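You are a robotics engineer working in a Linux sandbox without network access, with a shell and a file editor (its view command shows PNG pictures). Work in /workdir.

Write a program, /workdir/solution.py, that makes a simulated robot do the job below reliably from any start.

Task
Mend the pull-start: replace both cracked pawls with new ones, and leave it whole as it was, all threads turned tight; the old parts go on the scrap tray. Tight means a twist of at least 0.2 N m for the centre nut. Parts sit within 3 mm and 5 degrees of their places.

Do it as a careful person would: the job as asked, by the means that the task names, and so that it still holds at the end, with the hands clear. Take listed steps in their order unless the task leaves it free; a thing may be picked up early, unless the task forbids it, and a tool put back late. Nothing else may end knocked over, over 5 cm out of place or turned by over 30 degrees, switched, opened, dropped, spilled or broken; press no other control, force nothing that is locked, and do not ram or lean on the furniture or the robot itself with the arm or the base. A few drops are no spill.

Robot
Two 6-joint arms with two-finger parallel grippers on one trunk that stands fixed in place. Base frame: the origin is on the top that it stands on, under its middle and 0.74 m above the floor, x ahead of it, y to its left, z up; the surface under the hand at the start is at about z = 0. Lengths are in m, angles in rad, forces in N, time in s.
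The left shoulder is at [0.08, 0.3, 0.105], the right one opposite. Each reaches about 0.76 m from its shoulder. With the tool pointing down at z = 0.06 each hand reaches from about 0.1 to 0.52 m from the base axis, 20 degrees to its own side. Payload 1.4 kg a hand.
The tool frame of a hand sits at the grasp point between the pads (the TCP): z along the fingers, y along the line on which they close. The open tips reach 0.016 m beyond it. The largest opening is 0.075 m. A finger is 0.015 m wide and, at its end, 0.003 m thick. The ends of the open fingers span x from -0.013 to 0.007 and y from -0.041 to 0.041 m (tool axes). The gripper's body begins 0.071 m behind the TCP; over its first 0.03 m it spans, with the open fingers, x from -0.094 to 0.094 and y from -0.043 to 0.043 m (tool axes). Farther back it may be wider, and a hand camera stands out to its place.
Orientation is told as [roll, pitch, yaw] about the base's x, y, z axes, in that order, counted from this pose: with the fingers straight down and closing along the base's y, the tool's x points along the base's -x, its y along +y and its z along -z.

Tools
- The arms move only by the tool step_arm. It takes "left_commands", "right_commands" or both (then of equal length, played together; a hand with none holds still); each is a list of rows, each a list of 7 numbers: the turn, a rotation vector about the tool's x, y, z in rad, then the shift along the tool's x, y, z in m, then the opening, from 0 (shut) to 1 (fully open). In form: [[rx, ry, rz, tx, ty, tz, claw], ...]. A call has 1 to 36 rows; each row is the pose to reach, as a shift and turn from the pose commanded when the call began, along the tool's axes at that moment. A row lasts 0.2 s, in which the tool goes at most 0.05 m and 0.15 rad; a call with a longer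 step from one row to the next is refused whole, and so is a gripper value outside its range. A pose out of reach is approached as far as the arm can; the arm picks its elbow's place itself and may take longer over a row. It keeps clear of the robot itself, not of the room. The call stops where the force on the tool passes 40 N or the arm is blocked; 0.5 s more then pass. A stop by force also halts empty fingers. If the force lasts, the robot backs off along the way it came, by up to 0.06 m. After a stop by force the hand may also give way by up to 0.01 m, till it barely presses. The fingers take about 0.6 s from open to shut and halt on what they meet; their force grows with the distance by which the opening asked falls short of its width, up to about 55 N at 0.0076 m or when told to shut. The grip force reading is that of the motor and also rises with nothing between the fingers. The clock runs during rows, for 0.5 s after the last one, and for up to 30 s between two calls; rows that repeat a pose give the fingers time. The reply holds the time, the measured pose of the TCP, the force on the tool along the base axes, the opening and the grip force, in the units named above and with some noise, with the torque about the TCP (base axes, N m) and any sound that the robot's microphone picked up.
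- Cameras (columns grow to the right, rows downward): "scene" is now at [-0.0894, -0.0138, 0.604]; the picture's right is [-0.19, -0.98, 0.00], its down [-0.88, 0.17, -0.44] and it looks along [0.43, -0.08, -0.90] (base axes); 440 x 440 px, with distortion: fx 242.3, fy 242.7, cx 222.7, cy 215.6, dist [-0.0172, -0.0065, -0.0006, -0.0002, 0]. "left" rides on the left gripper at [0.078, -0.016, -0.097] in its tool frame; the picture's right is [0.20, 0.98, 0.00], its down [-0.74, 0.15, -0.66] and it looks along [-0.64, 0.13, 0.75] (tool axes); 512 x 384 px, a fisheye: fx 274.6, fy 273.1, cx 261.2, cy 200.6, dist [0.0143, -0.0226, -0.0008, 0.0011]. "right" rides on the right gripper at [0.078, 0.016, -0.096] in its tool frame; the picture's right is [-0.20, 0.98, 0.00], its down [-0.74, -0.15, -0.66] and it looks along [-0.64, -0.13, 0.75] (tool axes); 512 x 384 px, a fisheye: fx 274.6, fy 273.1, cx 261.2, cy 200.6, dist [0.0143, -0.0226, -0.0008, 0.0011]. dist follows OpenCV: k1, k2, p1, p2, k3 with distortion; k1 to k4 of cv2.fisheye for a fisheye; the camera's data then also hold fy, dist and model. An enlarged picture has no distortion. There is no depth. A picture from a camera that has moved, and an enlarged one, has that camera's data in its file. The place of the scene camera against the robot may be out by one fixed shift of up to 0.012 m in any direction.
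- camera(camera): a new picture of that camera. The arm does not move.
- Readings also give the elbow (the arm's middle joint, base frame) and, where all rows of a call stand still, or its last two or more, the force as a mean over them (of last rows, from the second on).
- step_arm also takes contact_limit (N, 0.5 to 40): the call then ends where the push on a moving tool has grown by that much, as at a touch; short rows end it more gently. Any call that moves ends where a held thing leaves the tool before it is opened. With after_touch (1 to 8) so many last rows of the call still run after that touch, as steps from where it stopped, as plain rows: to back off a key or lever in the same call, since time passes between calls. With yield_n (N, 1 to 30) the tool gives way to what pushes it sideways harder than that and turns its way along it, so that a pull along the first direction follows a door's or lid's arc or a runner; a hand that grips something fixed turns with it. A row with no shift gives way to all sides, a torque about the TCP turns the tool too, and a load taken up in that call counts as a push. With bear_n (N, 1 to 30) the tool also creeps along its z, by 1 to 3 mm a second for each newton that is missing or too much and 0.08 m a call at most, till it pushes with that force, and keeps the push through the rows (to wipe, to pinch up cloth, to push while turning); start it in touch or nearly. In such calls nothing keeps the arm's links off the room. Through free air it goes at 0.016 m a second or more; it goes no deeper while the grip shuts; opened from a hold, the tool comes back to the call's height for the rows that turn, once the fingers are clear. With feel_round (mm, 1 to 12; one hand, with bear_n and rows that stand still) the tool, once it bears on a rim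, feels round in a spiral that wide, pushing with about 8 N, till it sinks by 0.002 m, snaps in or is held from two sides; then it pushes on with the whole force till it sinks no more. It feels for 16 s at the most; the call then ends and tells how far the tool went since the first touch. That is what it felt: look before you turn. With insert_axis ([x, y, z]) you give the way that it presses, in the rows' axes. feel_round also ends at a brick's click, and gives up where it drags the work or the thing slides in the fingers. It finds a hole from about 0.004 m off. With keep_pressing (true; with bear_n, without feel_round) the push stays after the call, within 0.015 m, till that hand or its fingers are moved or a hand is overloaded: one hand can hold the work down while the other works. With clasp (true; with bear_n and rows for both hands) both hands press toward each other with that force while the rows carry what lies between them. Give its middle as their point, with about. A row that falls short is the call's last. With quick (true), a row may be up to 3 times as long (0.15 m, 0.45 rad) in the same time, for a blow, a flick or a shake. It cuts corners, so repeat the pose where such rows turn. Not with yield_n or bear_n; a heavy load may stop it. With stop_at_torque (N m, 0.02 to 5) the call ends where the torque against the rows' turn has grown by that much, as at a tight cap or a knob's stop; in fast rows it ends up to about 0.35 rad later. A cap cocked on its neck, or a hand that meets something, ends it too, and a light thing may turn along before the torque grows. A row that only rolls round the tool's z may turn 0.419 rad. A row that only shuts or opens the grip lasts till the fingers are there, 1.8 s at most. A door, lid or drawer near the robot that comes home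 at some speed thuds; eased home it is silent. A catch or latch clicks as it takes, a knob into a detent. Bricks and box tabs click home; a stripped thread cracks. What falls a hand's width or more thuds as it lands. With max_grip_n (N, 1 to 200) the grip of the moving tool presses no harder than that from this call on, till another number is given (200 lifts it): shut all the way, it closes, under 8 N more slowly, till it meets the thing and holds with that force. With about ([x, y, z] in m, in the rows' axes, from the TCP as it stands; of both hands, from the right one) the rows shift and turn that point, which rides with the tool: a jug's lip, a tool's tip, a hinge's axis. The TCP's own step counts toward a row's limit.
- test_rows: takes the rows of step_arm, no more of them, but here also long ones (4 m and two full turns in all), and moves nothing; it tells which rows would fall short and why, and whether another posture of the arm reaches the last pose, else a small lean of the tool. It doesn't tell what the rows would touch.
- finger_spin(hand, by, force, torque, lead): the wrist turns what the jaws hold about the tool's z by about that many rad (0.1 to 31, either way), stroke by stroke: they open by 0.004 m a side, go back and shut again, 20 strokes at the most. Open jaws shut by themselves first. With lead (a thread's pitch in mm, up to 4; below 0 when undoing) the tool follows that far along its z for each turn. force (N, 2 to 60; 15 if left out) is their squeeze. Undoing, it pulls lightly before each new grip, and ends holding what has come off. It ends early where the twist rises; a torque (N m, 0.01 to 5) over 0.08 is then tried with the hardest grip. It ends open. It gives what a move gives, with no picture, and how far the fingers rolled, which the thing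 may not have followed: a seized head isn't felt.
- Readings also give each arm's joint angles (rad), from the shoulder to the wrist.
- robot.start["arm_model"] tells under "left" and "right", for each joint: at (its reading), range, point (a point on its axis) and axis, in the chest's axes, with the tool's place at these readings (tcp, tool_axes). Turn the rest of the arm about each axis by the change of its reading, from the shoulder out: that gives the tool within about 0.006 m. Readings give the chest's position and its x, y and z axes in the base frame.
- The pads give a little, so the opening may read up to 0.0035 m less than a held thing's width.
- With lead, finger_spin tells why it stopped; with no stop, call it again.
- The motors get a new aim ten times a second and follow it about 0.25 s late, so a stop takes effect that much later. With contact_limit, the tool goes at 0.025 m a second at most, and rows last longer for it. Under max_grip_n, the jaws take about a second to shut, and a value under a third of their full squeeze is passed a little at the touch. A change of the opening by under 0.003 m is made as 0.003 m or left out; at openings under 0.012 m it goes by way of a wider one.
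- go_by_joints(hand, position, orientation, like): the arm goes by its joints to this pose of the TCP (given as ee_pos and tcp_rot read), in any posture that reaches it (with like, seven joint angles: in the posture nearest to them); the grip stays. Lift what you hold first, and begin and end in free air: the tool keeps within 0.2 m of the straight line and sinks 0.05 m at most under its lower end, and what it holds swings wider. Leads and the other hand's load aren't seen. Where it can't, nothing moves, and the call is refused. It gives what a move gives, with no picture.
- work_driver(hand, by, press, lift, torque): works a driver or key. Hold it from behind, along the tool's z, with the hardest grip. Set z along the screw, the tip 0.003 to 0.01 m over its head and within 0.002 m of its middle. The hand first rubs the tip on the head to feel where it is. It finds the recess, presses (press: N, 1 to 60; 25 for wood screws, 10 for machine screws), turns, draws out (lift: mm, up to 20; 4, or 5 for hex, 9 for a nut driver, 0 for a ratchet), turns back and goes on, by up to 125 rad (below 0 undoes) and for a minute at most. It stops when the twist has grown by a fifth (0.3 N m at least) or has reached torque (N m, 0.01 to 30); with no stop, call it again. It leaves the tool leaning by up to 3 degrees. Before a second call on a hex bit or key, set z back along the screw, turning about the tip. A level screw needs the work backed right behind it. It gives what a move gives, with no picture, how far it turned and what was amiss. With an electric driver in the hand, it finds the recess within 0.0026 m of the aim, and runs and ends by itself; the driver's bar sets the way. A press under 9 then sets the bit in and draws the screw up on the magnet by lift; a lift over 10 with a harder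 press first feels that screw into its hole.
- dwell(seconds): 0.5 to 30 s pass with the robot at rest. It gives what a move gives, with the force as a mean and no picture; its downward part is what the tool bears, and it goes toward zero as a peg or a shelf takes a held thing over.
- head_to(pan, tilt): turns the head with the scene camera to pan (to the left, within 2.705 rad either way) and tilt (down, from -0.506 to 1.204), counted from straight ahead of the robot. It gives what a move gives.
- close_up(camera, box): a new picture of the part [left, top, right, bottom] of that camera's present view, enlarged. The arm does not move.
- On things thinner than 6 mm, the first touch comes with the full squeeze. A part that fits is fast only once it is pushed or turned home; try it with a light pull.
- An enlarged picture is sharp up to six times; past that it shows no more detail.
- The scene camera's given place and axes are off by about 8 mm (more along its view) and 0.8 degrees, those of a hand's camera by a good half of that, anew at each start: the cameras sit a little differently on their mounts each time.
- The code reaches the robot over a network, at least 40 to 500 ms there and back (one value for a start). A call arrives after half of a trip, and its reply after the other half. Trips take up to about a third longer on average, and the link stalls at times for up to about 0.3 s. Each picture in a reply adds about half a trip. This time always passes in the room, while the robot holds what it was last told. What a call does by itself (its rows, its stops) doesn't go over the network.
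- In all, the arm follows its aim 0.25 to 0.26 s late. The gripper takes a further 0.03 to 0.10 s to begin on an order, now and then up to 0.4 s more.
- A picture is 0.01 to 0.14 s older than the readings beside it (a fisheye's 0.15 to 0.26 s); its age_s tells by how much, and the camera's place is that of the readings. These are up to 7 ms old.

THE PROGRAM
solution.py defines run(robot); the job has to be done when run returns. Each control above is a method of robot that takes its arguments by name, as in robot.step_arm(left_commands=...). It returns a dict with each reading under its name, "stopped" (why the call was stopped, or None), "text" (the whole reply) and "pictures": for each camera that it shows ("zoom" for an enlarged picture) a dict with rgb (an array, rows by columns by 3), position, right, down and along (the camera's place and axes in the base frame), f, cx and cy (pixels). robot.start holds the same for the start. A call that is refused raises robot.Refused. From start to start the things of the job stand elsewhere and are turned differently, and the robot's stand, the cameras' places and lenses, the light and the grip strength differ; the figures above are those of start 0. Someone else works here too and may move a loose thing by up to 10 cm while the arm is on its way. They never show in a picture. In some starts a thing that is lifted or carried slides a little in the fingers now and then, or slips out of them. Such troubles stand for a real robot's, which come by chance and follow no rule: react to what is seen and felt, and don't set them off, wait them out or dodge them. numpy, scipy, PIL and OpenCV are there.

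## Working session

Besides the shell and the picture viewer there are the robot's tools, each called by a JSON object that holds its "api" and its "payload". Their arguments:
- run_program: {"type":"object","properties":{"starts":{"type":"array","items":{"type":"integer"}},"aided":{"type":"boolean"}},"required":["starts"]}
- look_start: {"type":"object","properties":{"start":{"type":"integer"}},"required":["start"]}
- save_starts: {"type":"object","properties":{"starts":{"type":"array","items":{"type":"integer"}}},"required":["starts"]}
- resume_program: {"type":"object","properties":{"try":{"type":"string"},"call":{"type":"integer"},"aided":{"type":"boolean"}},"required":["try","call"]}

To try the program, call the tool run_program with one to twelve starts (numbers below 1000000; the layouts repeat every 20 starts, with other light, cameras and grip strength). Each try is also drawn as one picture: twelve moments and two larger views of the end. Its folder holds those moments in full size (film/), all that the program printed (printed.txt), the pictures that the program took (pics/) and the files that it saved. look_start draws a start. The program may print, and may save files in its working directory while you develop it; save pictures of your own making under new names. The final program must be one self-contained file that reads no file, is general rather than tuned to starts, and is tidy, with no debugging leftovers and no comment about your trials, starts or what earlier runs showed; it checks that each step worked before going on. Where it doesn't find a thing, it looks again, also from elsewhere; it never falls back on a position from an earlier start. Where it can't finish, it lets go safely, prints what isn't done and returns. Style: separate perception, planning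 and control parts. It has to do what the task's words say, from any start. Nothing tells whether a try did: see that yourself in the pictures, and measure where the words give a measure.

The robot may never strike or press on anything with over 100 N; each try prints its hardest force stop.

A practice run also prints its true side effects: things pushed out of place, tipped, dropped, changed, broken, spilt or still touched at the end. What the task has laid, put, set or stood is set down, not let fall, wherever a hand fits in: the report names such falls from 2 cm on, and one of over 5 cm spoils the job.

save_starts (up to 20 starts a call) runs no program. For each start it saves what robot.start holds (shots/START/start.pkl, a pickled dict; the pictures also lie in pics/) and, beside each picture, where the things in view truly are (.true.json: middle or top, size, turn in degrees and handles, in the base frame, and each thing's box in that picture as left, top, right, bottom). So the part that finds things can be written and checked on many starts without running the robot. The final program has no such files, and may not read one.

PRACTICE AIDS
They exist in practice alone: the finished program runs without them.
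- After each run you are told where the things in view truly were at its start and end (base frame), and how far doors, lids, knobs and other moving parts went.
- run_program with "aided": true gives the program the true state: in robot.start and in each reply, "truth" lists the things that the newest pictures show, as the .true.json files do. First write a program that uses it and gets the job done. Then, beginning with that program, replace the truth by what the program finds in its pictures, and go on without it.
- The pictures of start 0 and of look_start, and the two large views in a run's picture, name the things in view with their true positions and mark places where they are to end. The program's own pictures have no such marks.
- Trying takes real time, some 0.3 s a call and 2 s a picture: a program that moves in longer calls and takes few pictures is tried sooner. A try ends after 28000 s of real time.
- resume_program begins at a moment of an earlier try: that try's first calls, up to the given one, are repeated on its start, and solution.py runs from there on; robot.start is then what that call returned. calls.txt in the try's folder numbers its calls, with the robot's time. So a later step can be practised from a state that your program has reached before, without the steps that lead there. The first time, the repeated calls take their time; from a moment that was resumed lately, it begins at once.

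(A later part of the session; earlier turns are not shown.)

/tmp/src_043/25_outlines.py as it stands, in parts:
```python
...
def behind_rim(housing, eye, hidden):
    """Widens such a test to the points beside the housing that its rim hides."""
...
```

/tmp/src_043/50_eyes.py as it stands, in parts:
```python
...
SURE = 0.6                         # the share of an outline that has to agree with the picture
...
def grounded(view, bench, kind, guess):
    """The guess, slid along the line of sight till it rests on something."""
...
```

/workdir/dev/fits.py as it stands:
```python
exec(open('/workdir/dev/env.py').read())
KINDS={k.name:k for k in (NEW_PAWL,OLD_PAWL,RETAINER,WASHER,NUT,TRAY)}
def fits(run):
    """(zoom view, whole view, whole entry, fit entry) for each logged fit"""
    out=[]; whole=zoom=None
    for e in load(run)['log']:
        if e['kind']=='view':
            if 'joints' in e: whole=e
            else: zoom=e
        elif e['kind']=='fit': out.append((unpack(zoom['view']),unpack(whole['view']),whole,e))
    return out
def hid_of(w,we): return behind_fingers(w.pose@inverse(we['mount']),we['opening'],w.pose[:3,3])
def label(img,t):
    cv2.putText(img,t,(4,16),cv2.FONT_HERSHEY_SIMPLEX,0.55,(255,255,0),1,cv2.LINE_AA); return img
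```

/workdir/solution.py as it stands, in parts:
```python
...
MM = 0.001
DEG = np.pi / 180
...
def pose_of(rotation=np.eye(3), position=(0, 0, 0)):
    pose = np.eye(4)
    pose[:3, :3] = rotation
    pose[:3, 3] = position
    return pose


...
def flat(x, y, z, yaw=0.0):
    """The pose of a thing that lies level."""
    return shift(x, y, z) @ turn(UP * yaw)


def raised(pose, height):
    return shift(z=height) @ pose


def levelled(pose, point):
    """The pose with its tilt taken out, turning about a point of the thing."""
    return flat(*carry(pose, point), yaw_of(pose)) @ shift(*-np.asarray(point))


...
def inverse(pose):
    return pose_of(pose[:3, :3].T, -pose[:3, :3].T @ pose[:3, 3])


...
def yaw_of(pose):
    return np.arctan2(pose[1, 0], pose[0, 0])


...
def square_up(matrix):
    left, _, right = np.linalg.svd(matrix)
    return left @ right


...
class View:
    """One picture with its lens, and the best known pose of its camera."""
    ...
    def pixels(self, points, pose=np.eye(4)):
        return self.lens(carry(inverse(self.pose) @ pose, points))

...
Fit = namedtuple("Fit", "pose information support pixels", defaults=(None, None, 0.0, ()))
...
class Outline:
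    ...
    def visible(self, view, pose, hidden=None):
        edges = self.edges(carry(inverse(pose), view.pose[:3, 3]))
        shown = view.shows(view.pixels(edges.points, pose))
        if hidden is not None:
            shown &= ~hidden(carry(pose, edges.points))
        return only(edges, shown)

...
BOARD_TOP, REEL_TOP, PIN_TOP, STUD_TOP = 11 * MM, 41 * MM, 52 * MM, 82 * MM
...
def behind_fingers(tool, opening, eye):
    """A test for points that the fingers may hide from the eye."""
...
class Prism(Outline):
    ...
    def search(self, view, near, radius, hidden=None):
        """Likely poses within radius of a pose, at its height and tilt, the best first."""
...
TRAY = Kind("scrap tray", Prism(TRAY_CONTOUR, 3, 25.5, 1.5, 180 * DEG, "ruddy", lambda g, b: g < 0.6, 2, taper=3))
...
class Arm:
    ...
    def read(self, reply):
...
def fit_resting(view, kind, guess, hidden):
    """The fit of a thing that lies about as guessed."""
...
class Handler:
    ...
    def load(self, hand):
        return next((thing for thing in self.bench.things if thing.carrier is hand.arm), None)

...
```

```bash
cd /workdir; sed -n 1250,1262p solution.py; grep -n "^SURE\|^CLEAR\|SURE, \|^SHADES" -A6 solution.py | sed -n 1,30p | cut -c1-150; sed -n 1225,1240p solution.py
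cat > /tmp/trayrep.py <<'E'
import sys,json; sys.path.insert(0,'/workdir')
from solution import *
from PIL import Image
def view_of(f):
    d=json.load(open(f+'.json')); d['rgb']=np.array(Image.open(f+'.png').convert('RGB')); return View(d)
a='/workdir/runs/044_start772414/pics/'
out=[]
for w,z in (('195_left','196_zoom'),('203_left','204_zoom'),('211_left','212_zoom')):
    W=view_of(a+w); V=view_of(a+z)
    mount=pose_of(square_up(np.array([[0.20,0.98,0],[-0.74,0.15,-0.66],[-0.64,0.13,0.75]]).T),[0.078,-0.016,-0.097])
    tool=W.pose@inverse(mount)
    hid=behind_fingers(tool,0.012,W.pose[:3,3])
    for dyaw in (0,):
      pose=flat(0.375,-0.105,BOARD_TOP,(-90+dyaw)*DEG)
      gs=TRAY.outline.search(V,pose,18*MM,hid)[:3]
      img=V.rgb.astype(np.uint8).copy()
      for g in gs:
        f=fit_resting(V,TRAY,g,hid)
        print(z,np.round(g[:3,3]*1e3,1),round(yaw_of(g)/DEG,1),'->',np.round(f.pose[:3,3]*1e3,1),round(yaw_of(f.pose)/DEG,1),round(f.support,2),len(f.pixels))
      f=fit_resting(V,TRAY,gs[0],hid)
      e=TRAY.outline.visible(V,f.pose,hid)
      for p in V.pixels(e.points,f.pose): cv2.circle(img,tuple(int(x) for x in p),1,(255,255,0),-1)
      for p in f.pixels: cv2.circle(img,tuple(int(x) for x in p),1,(0,255,0),-1)
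      out.append(img)
Image.fromarray(np.hstack(out)).save('/tmp/trayrep.png')
E
python3 /tmp/trayrep.py
```

```text
def fit_resting(view, kind, guess, hidden):
    """The fit of a thing that lies about as guessed."""
    tilt = 3 if tilt_of(guess) > LEANING else 0.2
    spin = 10 if kind.outline.period else 0.1
    height = 0.3 if view.pose[2, 3] > 0.4 else 3       # from afar a thing's size says little about its height
    fit = kind.outline.match(view, guess, spread([tilt, tilt, spin], [5, 5, height]), hidden=hidden)
    if kind is NUT and fit.support > 0.7 * SURE:
        overturned = fit.pose @ turned_about(kind.outline.middle, ALONG * np.pi)
        if COLLAR.shows(view, overturned, hidden):
            return fit._replace(pose=overturned)
    return fit


139:SHADES = {
140-    "green": lambda r, g, b: g - b,
141-    "brass": lambda r, g, b: np.min([g - b, 3 * r - 2 * g - b, 2.5 * g - r - 1.5 * b], 0).clip(0),
142-    "red": lambda r, g, b: r - g,
143-    "ruddy": lambda r, g, b: 150 * (r - g) / (r + g + 20),
144-    "brown": lambda r, g, b: 2 * np.minimum(r - g, g - b).clip(0),
145-    "light": lambda r, g, b: (r + g + b) / 3,
--
1198:SURE = 0.6                         # the share of an outline that has to agree with the picture
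1199:CLEAR = 0.9                        # a share that leaves no doubt about which way up a thing lies
1200-LEANING = 8 * DEG                  # a thing that is tilted less is taken to lie level
1201-
1202-
1203-def askew(first, second):
1204-    return tilt_of(inverse(first) @ second) > 1.5 * LEANING
1205-
def grounded(view, bench, kind, guess):
    """The guess, slid along the line of sight till it rests on something."""
    middle = kind.outline.middle
    pixel, point = view.pixels(middle, guess), carry(guess, middle)
    if kind.name in LOOSE_ON_STUD:
        higher = view.on_level(pixel, LOOSE_ON_STUD[kind.name][2, 3] + middle[2])
        if bench.on_stud(higher):
            return flat(*(higher - middle))
    for _ in range(4):
        pose = bench.resting(kind, point, yaw_of(guess))
        centre = carry(pose, middle)
        point = np.r_[point[:2] + (view.on_level(pixel, centre[2]) - centre)[:2], centre[2]]
    return pose


def touching(view, bench, kind, pose):
196_zoom [ 388.3 -100.8   11. ] -180.0 -> [ 389.3 -100.2   10. ] -178.6 0.44 55
204_zoom [ 387.6 -100.8   11. ] -180.0 -> [ 388.5 -100.5   10.5] -178.6 0.45 54
212_zoom [389.  -99.4  11. ] -180.0 -> [390.  -99.4  10.8] -178.5 0.47 54
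```

View /tmp/trayrep.png

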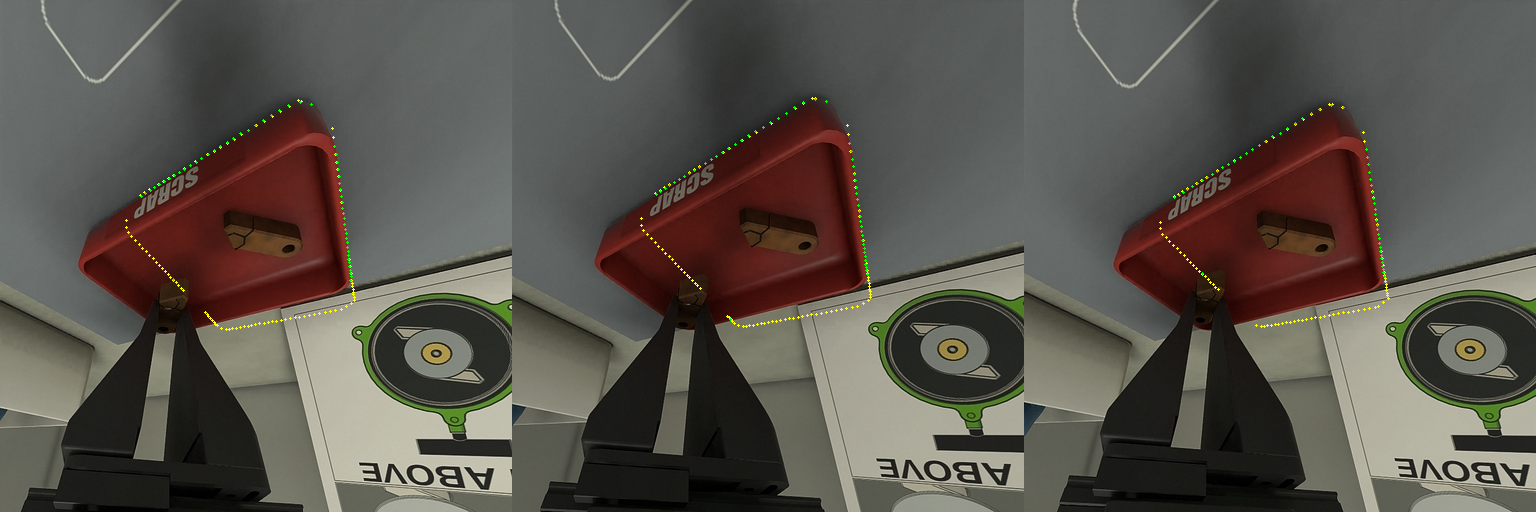

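```bash
cd /workdir; ls src; grep -n "def search" -A22 src/*.py | grep -v "^--" | cut -c1-170 | head -70; grep -n "\.search(" src/*.py; cat > /tmp/trayrep2.py <<'E'
import sys,json,glob,re,os; sys.path.insert(0,'/workdir')
from solution import *
import solution, copy
from PIL import Image
def view_of(f):
    d=json.load(open(f+'.json')); d['rgb']=np.array(Image.open(f+'.png').convert('RGB')); return View(d)
narrow=copy.copy(TRAY.outline); narrow.period=20*DEG+1e-6
a='/workdir/runs/044_start772414/pics/'
for w,z in (('195_left','196_zoom'),('203_left','204_zoom'),('211_left','212_zoom')):
    W=view_of(a+w); V=view_of(a+z)
    mount=pose_of(square_up(np.array([[0.20,0.98,0],[-0.74,0.15,-0.66],[-0.64,0.13,0.75]]).T),[0.078,-0.016,-0.097])
    hid=behind_fingers(W.pose@inverse(mount),0.012,W.pose[:3,3])
    for dz in (0,-4,4,8,-8):
      pose=flat(0.375,-0.105,BOARD_TOP+dz*MM,(-90)*DEG)
      for name,o in (('all',TRAY.outline),('narrow',narrow)):
        gs=o.search(V,pose,18*MM,hid)[:3]
        f=max((fit_resting(V,TRAY,g,hid) for g in gs),key=lambda f:f.support,default=Fit())
        print(z,dz,name,len(gs),*( (np.round(f.pose[:3,3]*1e3,1),round(yaw_of(f.pose)/DEG,1)) if gs else ()),round(f.support,2))
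E
python3 /tmp/trayrep2.py
```

```text
10_geometry.py
20_view.py
25_outlines.py
30_bench.py
40_arm.py
50_eyes.py
60_planner.py
70_handler.py
80_nut.py
90_job.py
src/25_outlines.py:116:    def search(self, view, near, radius, hidden=None):
src/25_outlines.py-117-        """Likely poses within radius of a pose, at its height and tilt, the best first."""
src/25_outlines.py-118-        step = max(0.7 * MM, radius / 100)
src/25_outlines.py-119-        cells = int((radius + self.radius) / step) + 2
src/25_outlines.py-120-        axis = np.arange(-cells, cells + 1) * step
src/25_outlines.py-121-        x, y, z = carry(near, self.middle)
src/25_outlines.py-122-        grid = np.stack(np.meshgrid(x + axis, y + axis, z), -1)[:, :, 0]
src/25_outlines.py-123-        power = 2 if self.shade == "colour" else 1
src/25_outlines.py-124-        field = self._slopes(view, grid, step) ** power
src/25_outlines.py-125-        turns = np.arange(-self.period / 2, self.period / 2, 10 * DEG) if self.period else [0]
src/25_outlines.py-126-        poses = [near @ turn(UP * angle) for angle in turns]
src/25_outlines.py-127-        scores = [signal.correlate(field, self._stencil(view, pose, step, power, hidden), "same", "fft").real
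src/25_outlines.py-128-                  for pose in poses]
src/25_outlines.py-129-        inside = np.abs(axis) <= radius
src/25_outlines.py-130-        best = np.max(scores, 0) * inside * inside[:, None]
src/25_outlines.py-131-        highest = ndimage.maximum_filter(best, int(self.radius / step / 2) * 2 + 1)
src/25_outlines.py-132-        peaks = sorted(map(tuple, np.argwhere((best == highest) & (best > 0.15))), key=lambda peak: -best[peak])
src/25_outlines.py-133-        return [shift(axis[column], axis[row]) @ poses[np.argmax([score[row, column] for score in scores])]
src/25_outlines.py-134-                for row, column in peaks[:5]]
src/25_outlines.py-135-
src/25_outlines.py-136-    def _slopes(self, view, grid, step):
src/25_outlines.py-137-        """The way in which the shade falls over a level grid, as complex numbers of up to unit size."""
src/25_outlines.py-138-        pixels = view.pixels(grid)
src/50_eyes.py:141:                for guess in kind.outline.search(view, tile, radius, hidden):
src/50_eyes.py:263:        guesses = kind.outline.search(view, levelled(thing.pose, kind.outline.middle), 18 * MM, hidden)[:3]
196_zoom 0 all 1 [ 389.3 -100.2   10. ] -178.6 0.44
196_zoom 0 narrow 1 [ 371.7 -116.2   18. ] -87.8 0.57
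196_zoom -4 all 1 [391.6 -99.8   4.7] -178.6 0.44
196_zoom -4 narrow 1 [ 371.8 -116.2   17.8] -87.8 0.56
196_zoom 4 all 1 [ 369.2 -117.    23.4] -87.9 0.88
196_zoom 4 narrow 1 [ 369.2 -117.    23.4] -87.9 0.88
196_zoom 8 all 1 [ 369.2 -117.    23.4] -87.9 0.88
196_zoom 8 narrow 1 [ 369.2 -117.    23.4] -87.9 0.88
196_zoom -8 all 1 [395.7 -99.   -5. ] -178.7 0.61
196_zoom -8 narrow 1 [ 377.9 -115.     3.4] -87.9 0.5
204_zoom 0 all 1 [ 388.5 -100.5   10.5] -178.6 0.45
204_zoom 0 narrow 1 [ 371.1 -116.4   18. ] -87.9 0.55
204_zoom -4 all 1 [391.5 -99.9   3.5] -178.7 0.44
204_zoom -4 narrow 1 [ 371.2 -116.4   17.8] -87.9 0.54
204_zoom 4 all 1 [ 368.7 -117.2   23.4] -88.0 0.86
204_zoom 4 narrow 1 [ 368.7 -117.2   23.4] -88.0 0.86
204_zoom 8 all 1 [ 368.7 -117.2   23.4] -88.0 0.85
204_zoom 8 narrow 1 [ 368.7 -117.2   23.4] -88.0 0.85
204_zoom -8 all 1 [394.9 -99.4  -4.6] -178.7 0.61
204_zoom -8 narrow 1 [ 3.786e+02 -1.150e+02  3.000e-01] -88.0 0.51
212_zoom 0 all 1 [390.  -99.4  10.8] -178.5 0.47
212_zoom 0 narrow 1 [ 370.9 -115.7   22. ] -87.6 0.7
212_zoom -4 all 1 [396.8 -98.2  -4.5] -178.5 0.64
212_zoom -4 narrow 1 [ 372.7 -115.3   18. ] -87.7 0.58
212_zoom 4 all 1 [ 370.2 -116.1   23.3] -87.8 0.89
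212_zoom 4 narrow 1 [ 370.2 -116.1   23.3] -87.8 0.89
212_zoom 8 all 1 [ 370.1 -116.1   23.3] -87.8 0.89
212_zoom 8 narrow 1 [ 370.1 -116.1   23.3] -87.8 0.89
212_zoom -8 all 1 [396.9 -98.2  -4.7] -178.5 0.64
212_zoom -8 narrow 1 [ 377.9 -114.4    6. ] -87.6 0.48
```

```bash
cd /workdir; python3 - <<'E'
p='src/50_eyes.py'; s=open(p).read()
old="""        guesses = kind.outline.search(view, levelled(thing.pose, kind.outline.middle), 18 * MM, hidden)[:3]
        if thing.carrier is None:
            guesses = [grounded(view, self.bench, kind, guess) for guess in guesses]
"""
new="""        near = levelled(thing.pose, kind.outline.middle)
        guesses = kind.outline.search(view, near, 18 * MM, hidden)[:3]
        if thing.carrier is None:
            guesses = [grounded(view, self.bench, kind, guess) for guess in guesses]
        if kind is TRAY:               # so wide an outline fits only at the right height, and a far hand may sag
            guesses += [guess for rise in (-9 * MM, 9 * MM)
                        for guess in kind.outline.search(view, raised(near, rise), 18 * MM, hidden)[:1]]
"""
assert s.count(old)==1
open(p,'w').write(s.replace(old,new))
E
sed -n 250,290p src/50_eyes.py; cat dev/env.py | head -40; sed -n 826,850p solution.py; ls runs/04[0-2]*/ | head -30; ls runs/*/*.pkl 2>/dev/null | awk -F/ '{print $2}' | cut -c1-3 | uniq -c | tail -12
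```

```text
        seen = self._sight_rim(view)
        view.pose = arm.pose @ arm.mount
        record("view", name=self.name, view=pack(view), joints=arm.joints, opening=arm.opening, mount=arm.mount, seen=seen)  # DEV
        return seen

    def locate(self, thing):
        """Sees just where a thing lies that should be near the fingers."""
        if not self.look() and thing.carrier is self.housing:
            raise Lost(self.housing)
        kind, hidden = thing.kind, self.hidden()
        view = self.enlarge(thing.middle, kind.outline.radius + 18 * MM)
        if thing.carrier is None:
            hidden = behind_rim(self.housing.pose, view.pose[:3, 3], hidden)
        near = levelled(thing.pose, kind.outline.middle)
        guesses = kind.outline.search(view, near, 18 * MM, hidden)[:3]
        if thing.carrier is None:
            guesses = [grounded(view, self.bench, kind, guess) for guess in guesses]
        if kind is TRAY:               # so wide an outline fits only at the right height, and a far hand may sag
            guesses += [guess for rise in (-9 * MM, 9 * MM)
                        for guess in kind.outline.search(view, raised(near, rise), 18 * MM, hidden)[:1]]
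        best = max((fit_resting(view, kind, guess, hidden) for guess in guesses),
                   key=lambda fit: fit.support, default=Fit())
        if guesses: note("locate", kind.name, dm(to_twist(inverse(thing.pose) @ best.pose)), round(best.support, 2), round(tilt_of(best.pose) / DEG))  # DEV
        record("fit", what="locate", name=kind.name, guess=thing.pose, pose=best.pose, support=best.support, housing=self.housing.pose)  # DEV
        resting, doubtful = best, best.support < (CLEAR if kind is NEW_PAWL else SURE)
        if kind.wire and (doubtful or askew(best.pose, thing.pose)):
            other = max((fit_tumbled(view, kind, guess, hidden, thing.pose) for guess in guesses[:1] + [thing.pose]),
                        key=lambda fit: fit.support)
            if other.support > kind.wire.sure and (best.support < SURE or askew(best.pose, other.pose)):
                best = other
        if best.support < SURE or kind is TRAY and abs(yaw_of(inverse(thing.pose) @ best.pose)) > 10 * DEG:
            raise Lost(thing)
        thing.lost_at = []
        self.bench.put(thing, best.pose)
        if thing.carrier is None and kind is not TRAY and best is resting:
            thing.settle(self._sight_floor(thing), None)

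    def measure_held(self, part):
        """Sees, after a look, how the part sits between the pads; false if it is not made out."""
        outline, hidden = part.kind.outline, self.hidden()
        view = self.enlarge(part.middle, outline.radius + 10 * MM)
import sys,glob; sys.path.insert(0,'/workdir/dev')
import build
exec(compile(build.source(),'src','exec'))
from mont import mont
def load(run):
    return pickle.load(open(sorted(glob.glob(f'/workdir/runs/{run}*/log.pkl'))[-1],'rb'))
class Fake:
    def __init__(s,start): s.start=start
def overlay(view,outline,pose,hidden=None,gamma=0.7,scale=1,img=None,col=(255,0,255)):
    if img is None: img=cv2.resize((255*(view.rgb/255)**gamma).astype(np.uint8),None,fx=scale,fy=scale,interpolation=cv2.INTER_CUBIC)
    e=outline.visible(view,pose,hidden)
    for p in view.pixels(e.points,pose): cv2.circle(img,tuple(int(round(v*16)) for v in (p+.5)*scale-.5),10,col,-1,cv2.LINE_AA,4)
    return img
def rectify(view,pose,xs,ys,res=0.1e-3,gamma=0.7,grid=None):
    X,Y=np.meshgrid(np.arange(xs[0],xs[1],res),np.arange(ys[1],ys[0],-res))
    P=view.pixels(np.stack([X,Y,0*X],-1),pose).astype(np.float32)
    img=cv2.remap((255*(view.rgb/255)**gamma).astype(np.uint8),P[...,0],P[...,1],cv2.INTER_CUBIC)
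    if grid:
        for gx in np.arange(np.ceil(xs[0]/grid)*grid,xs[1],grid):
            for gy in np.arange(np.ceil(ys[0]/grid)*grid,ys[1],grid):
                cv2.circle(img,(int(round((gx-xs[0])/res)),int(round((ys[1]-gy)/res))),2 if abs(gx)>1e-9 and abs(gy)>1e-9 else 3,(0,255,255),-1)
    return img
def views(run):
    return [(unpack(e['view']),e) for e in load(run)['log'] if e['kind']=='view']
        return BOARD_TOP * (self.inside_board(point)[0] > -3 * MM), None

    def put(self, thing, pose):
        """Notes that a thing lies at this pose, and what it rides on."""
        if thing is self.tray:         # looks the same from both ends, and takes along what lies in it
            half_turns = round(yaw_of(inverse(thing.pose) @ pose) / np.pi)
            thing.settle(pose @ turn(UP * np.pi * half_turns), None)
        else:
            thing.settle(pose, self.floor(carry(pose, thing.kind.core))[1])

    def put_down(self, part):
        """Notes that a part lies under where it was held."""
        self.put(part, self.resting(part.kind, part.middle, yaw_of(part.pose)))

    def on_stud(self, point):
        return apart(shift(*point), self.housing.pose) < 7 * MM

    def resting(self, kind, point, yaw):
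        """How a thing lies that was let go over this point: on the stud, level, or across the board's edge."""
        if kind.name in LOOSE_ON_STUD and self.on_stud(point):
            return self.housing.pose @ LOOSE_ON_STUD[kind.name]
        depth, outward = self.inside_board(point)
        height = BOARD_TOP * (depth > -3 * MM) if kind is TRAY else self.floor(point)[0]
        level = flat(*point[:2], height, yaw)
        overhang = (carry(level, kind.outline.contour.points) - point) @ outward - depth
runs/040_start604203/:
calls.txt
film
film.png
pics
printed.txt
solution.py

runs/040_start604204/:
calls.txt
film
film.png
pics
printed.txt
solution.py

runs/040_start604209/:
calls.txt
film
film.png
pics
printed.txt
solution.py

runs/040_start604212/:
calls.txt
film
film.png
pics
printed.txt
      1 027
      1 028
      1 029
     12 030
     10 031
      4 032
      8 033
      4 034
      2 035
      6 036
      4 037
      3 042
```

```bash
cd /workdir; cat > /tmp/trayreg.py <<'E'
exec(open('/workdir/dev/fits.py').read())
import time,os
from multiprocessing import Pool
def one(run):
    rows=[]
    try: entries=fits(run)
    except Exception as e: return rows
    for z,w,we,e in entries:
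        if e['name']!='scrap tray' or e.get('what')!='locate': continue
        hid=behind_rim(e['housing'],z.pose[:3,3],hid_of(w,we))
        for err in (0,-12,12):          # a made-up error of the hand's height
            near=raised(levelled(e['guess'],TRAY.outline.middle),err*MM)
            t=time.time()
            g0=TRAY.outline.search(z,near,18*MM,hid)[:3]
            extra=[g for r in (-9*MM,9*MM) for g in TRAY.outline.search(z,raised(near,r),18*MM,hid)[:1]]
            f0=[fit_resting(z,TRAY,g,hid) for g in g0]; f1=f0+[fit_resting(z,TRAY,g,hid) for g in extra]
            r=[run,err,e['support']]
            for fs in (f0,f1):
                b=max(fs,key=lambda f:f.support,default=Fit())
                ok=b.support>=SURE and abs(yaw_of(inverse(e['guess'])@b.pose))<=10*DEG
                d=(b.pose[:3,3]-e['pose'][:3,3])/MM if ok else np.full(3,np.nan)
                r+=[b.support,ok,*d]
            rows.append(r+[time.time()-t])
    return rows
if __name__=='__main__':
    runs=[p.split('/')[-2] for p in sorted(glob.glob('/workdir/runs/0[34]*/log.pkl'))]
    with Pool(os.cpu_count()) as p: R=sum(p.map(one,runs),[])
    for err in (0,-12,12):
        A=np.array([r[2:] for r in R if r[1]==err],float)
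        print('height error',err,'n',len(A),'accepted old/new',int(A[:,2].sum()),int(A[:,7].sum()),'min support',A[:,1].min().round(2),A[:,6].min().round(2),
              'max |d| old',np.nanmax(np.abs(A[:,3:6]),0).round(1),'new',np.nanmax(np.abs(A[:,8:11]),0).round(1),'t',A[:,-1].mean().round(2))
    for r in R:
        if r[1]==0 and (not r[9] or abs(r[12])>2): print(r[0],np.round(np.array(r[2:],float),2))
E
OMP_NUM_THREADS=1 timeout 240 python3 /tmp/trayreg.py
```

```text
height error 0 n 64 accepted old/new 52 52 min support 0.0 0.0 max |d| old [1.4 1.3 0.3] new [5.4 3.  2.1] t 0.49
height error -12 n 64 accepted old/new 26 49 min support 0.0 0.0 max |d| old [21.2 21.  14.9] new [20.1  7.5 13. ] t 0.47
height error 12 n 64 accepted old/new 8 52 min support 0.0 0.0 max |d| old [ 7.7 12.8 14.4] new [5.5 3.9 4.1] t 0.5
033_start333 [ 0.69  0.69  1.    0.    0.   -0.    0.92  1.   -5.44  0.05  2.06  0.47]
033_start338 [0.   0.   0.    nan  nan  nan 0.   0.    nan  nan  nan 0.44]
036_start360 [0.   0.   0.    nan  nan  nan 0.   0.    nan  nan  nan 0.52]
036_start360 [0.   0.   0.    nan  nan  nan 0.   0.    nan  nan  nan 0.43]
036_start361 [0.36 0.36 0.    nan  nan  nan 0.38 0.    nan  nan  nan 0.54]
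036_start363 [0.44 0.44 0.    nan  nan  nan 0.44 0.    nan  nan  nan 0.51]
036_start363 [0.   0.   0.    nan  nan  nan 0.   0.    nan  nan  nan 0.44]
036_start367 [0.35 0.35 0.    nan  nan  nan 0.44 0.    nan  nan  nan 0.5 ]
036_start367 [0.   0.   0.    nan  nan  nan 0.   0.    nan  nan  nan 0.51]
036_start375 [0.   0.   0.    nan  nan  nan 0.   0.    nan  nan  nan 0.48]
036_start375 [0.   0.   0.    nan  nan  nan 0.   0.    nan  nan  nan 0.53]
036_start378 [0.   0.   0.    nan  nan  nan 0.   0.    nan  nan  nan 0.49]
036_start378 [0.67 0.67 0.    nan  nan  nan 0.67 0.    nan  nan  nan 0.49]
```

```bash
cd /workdir; python3 dev/build.py --final; diff /tmp/final_043.py solution.py; python3 -m pyflakes solution.py 2>/dev/null; python3 -c "import solution"; grep -c "DEV" solution.py; cp solution.py /tmp/final_045.py; rm -rf __pycache__
```

```text
2381 lines
1448c1448,1449
<         guesses = kind.outline.search(view, levelled(thing.pose, kind.outline.middle), 18 * MM, hidden)[:3]
---
>         near = levelled(thing.pose, kind.outline.middle)
>         guesses = kind.outline.search(view, near, 18 * MM, hidden)[:3]
1450a1452,1454
>         if kind is TRAY:               # so wide an outline fits only at the right height, and a far hand may sag
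>             guesses += [guess for rise in (-9 * MM, 9 * MM)
>                         for guess in kind.outline.search(view, raised(near, rise), 18 * MM, hidden)[:1]]
0
```

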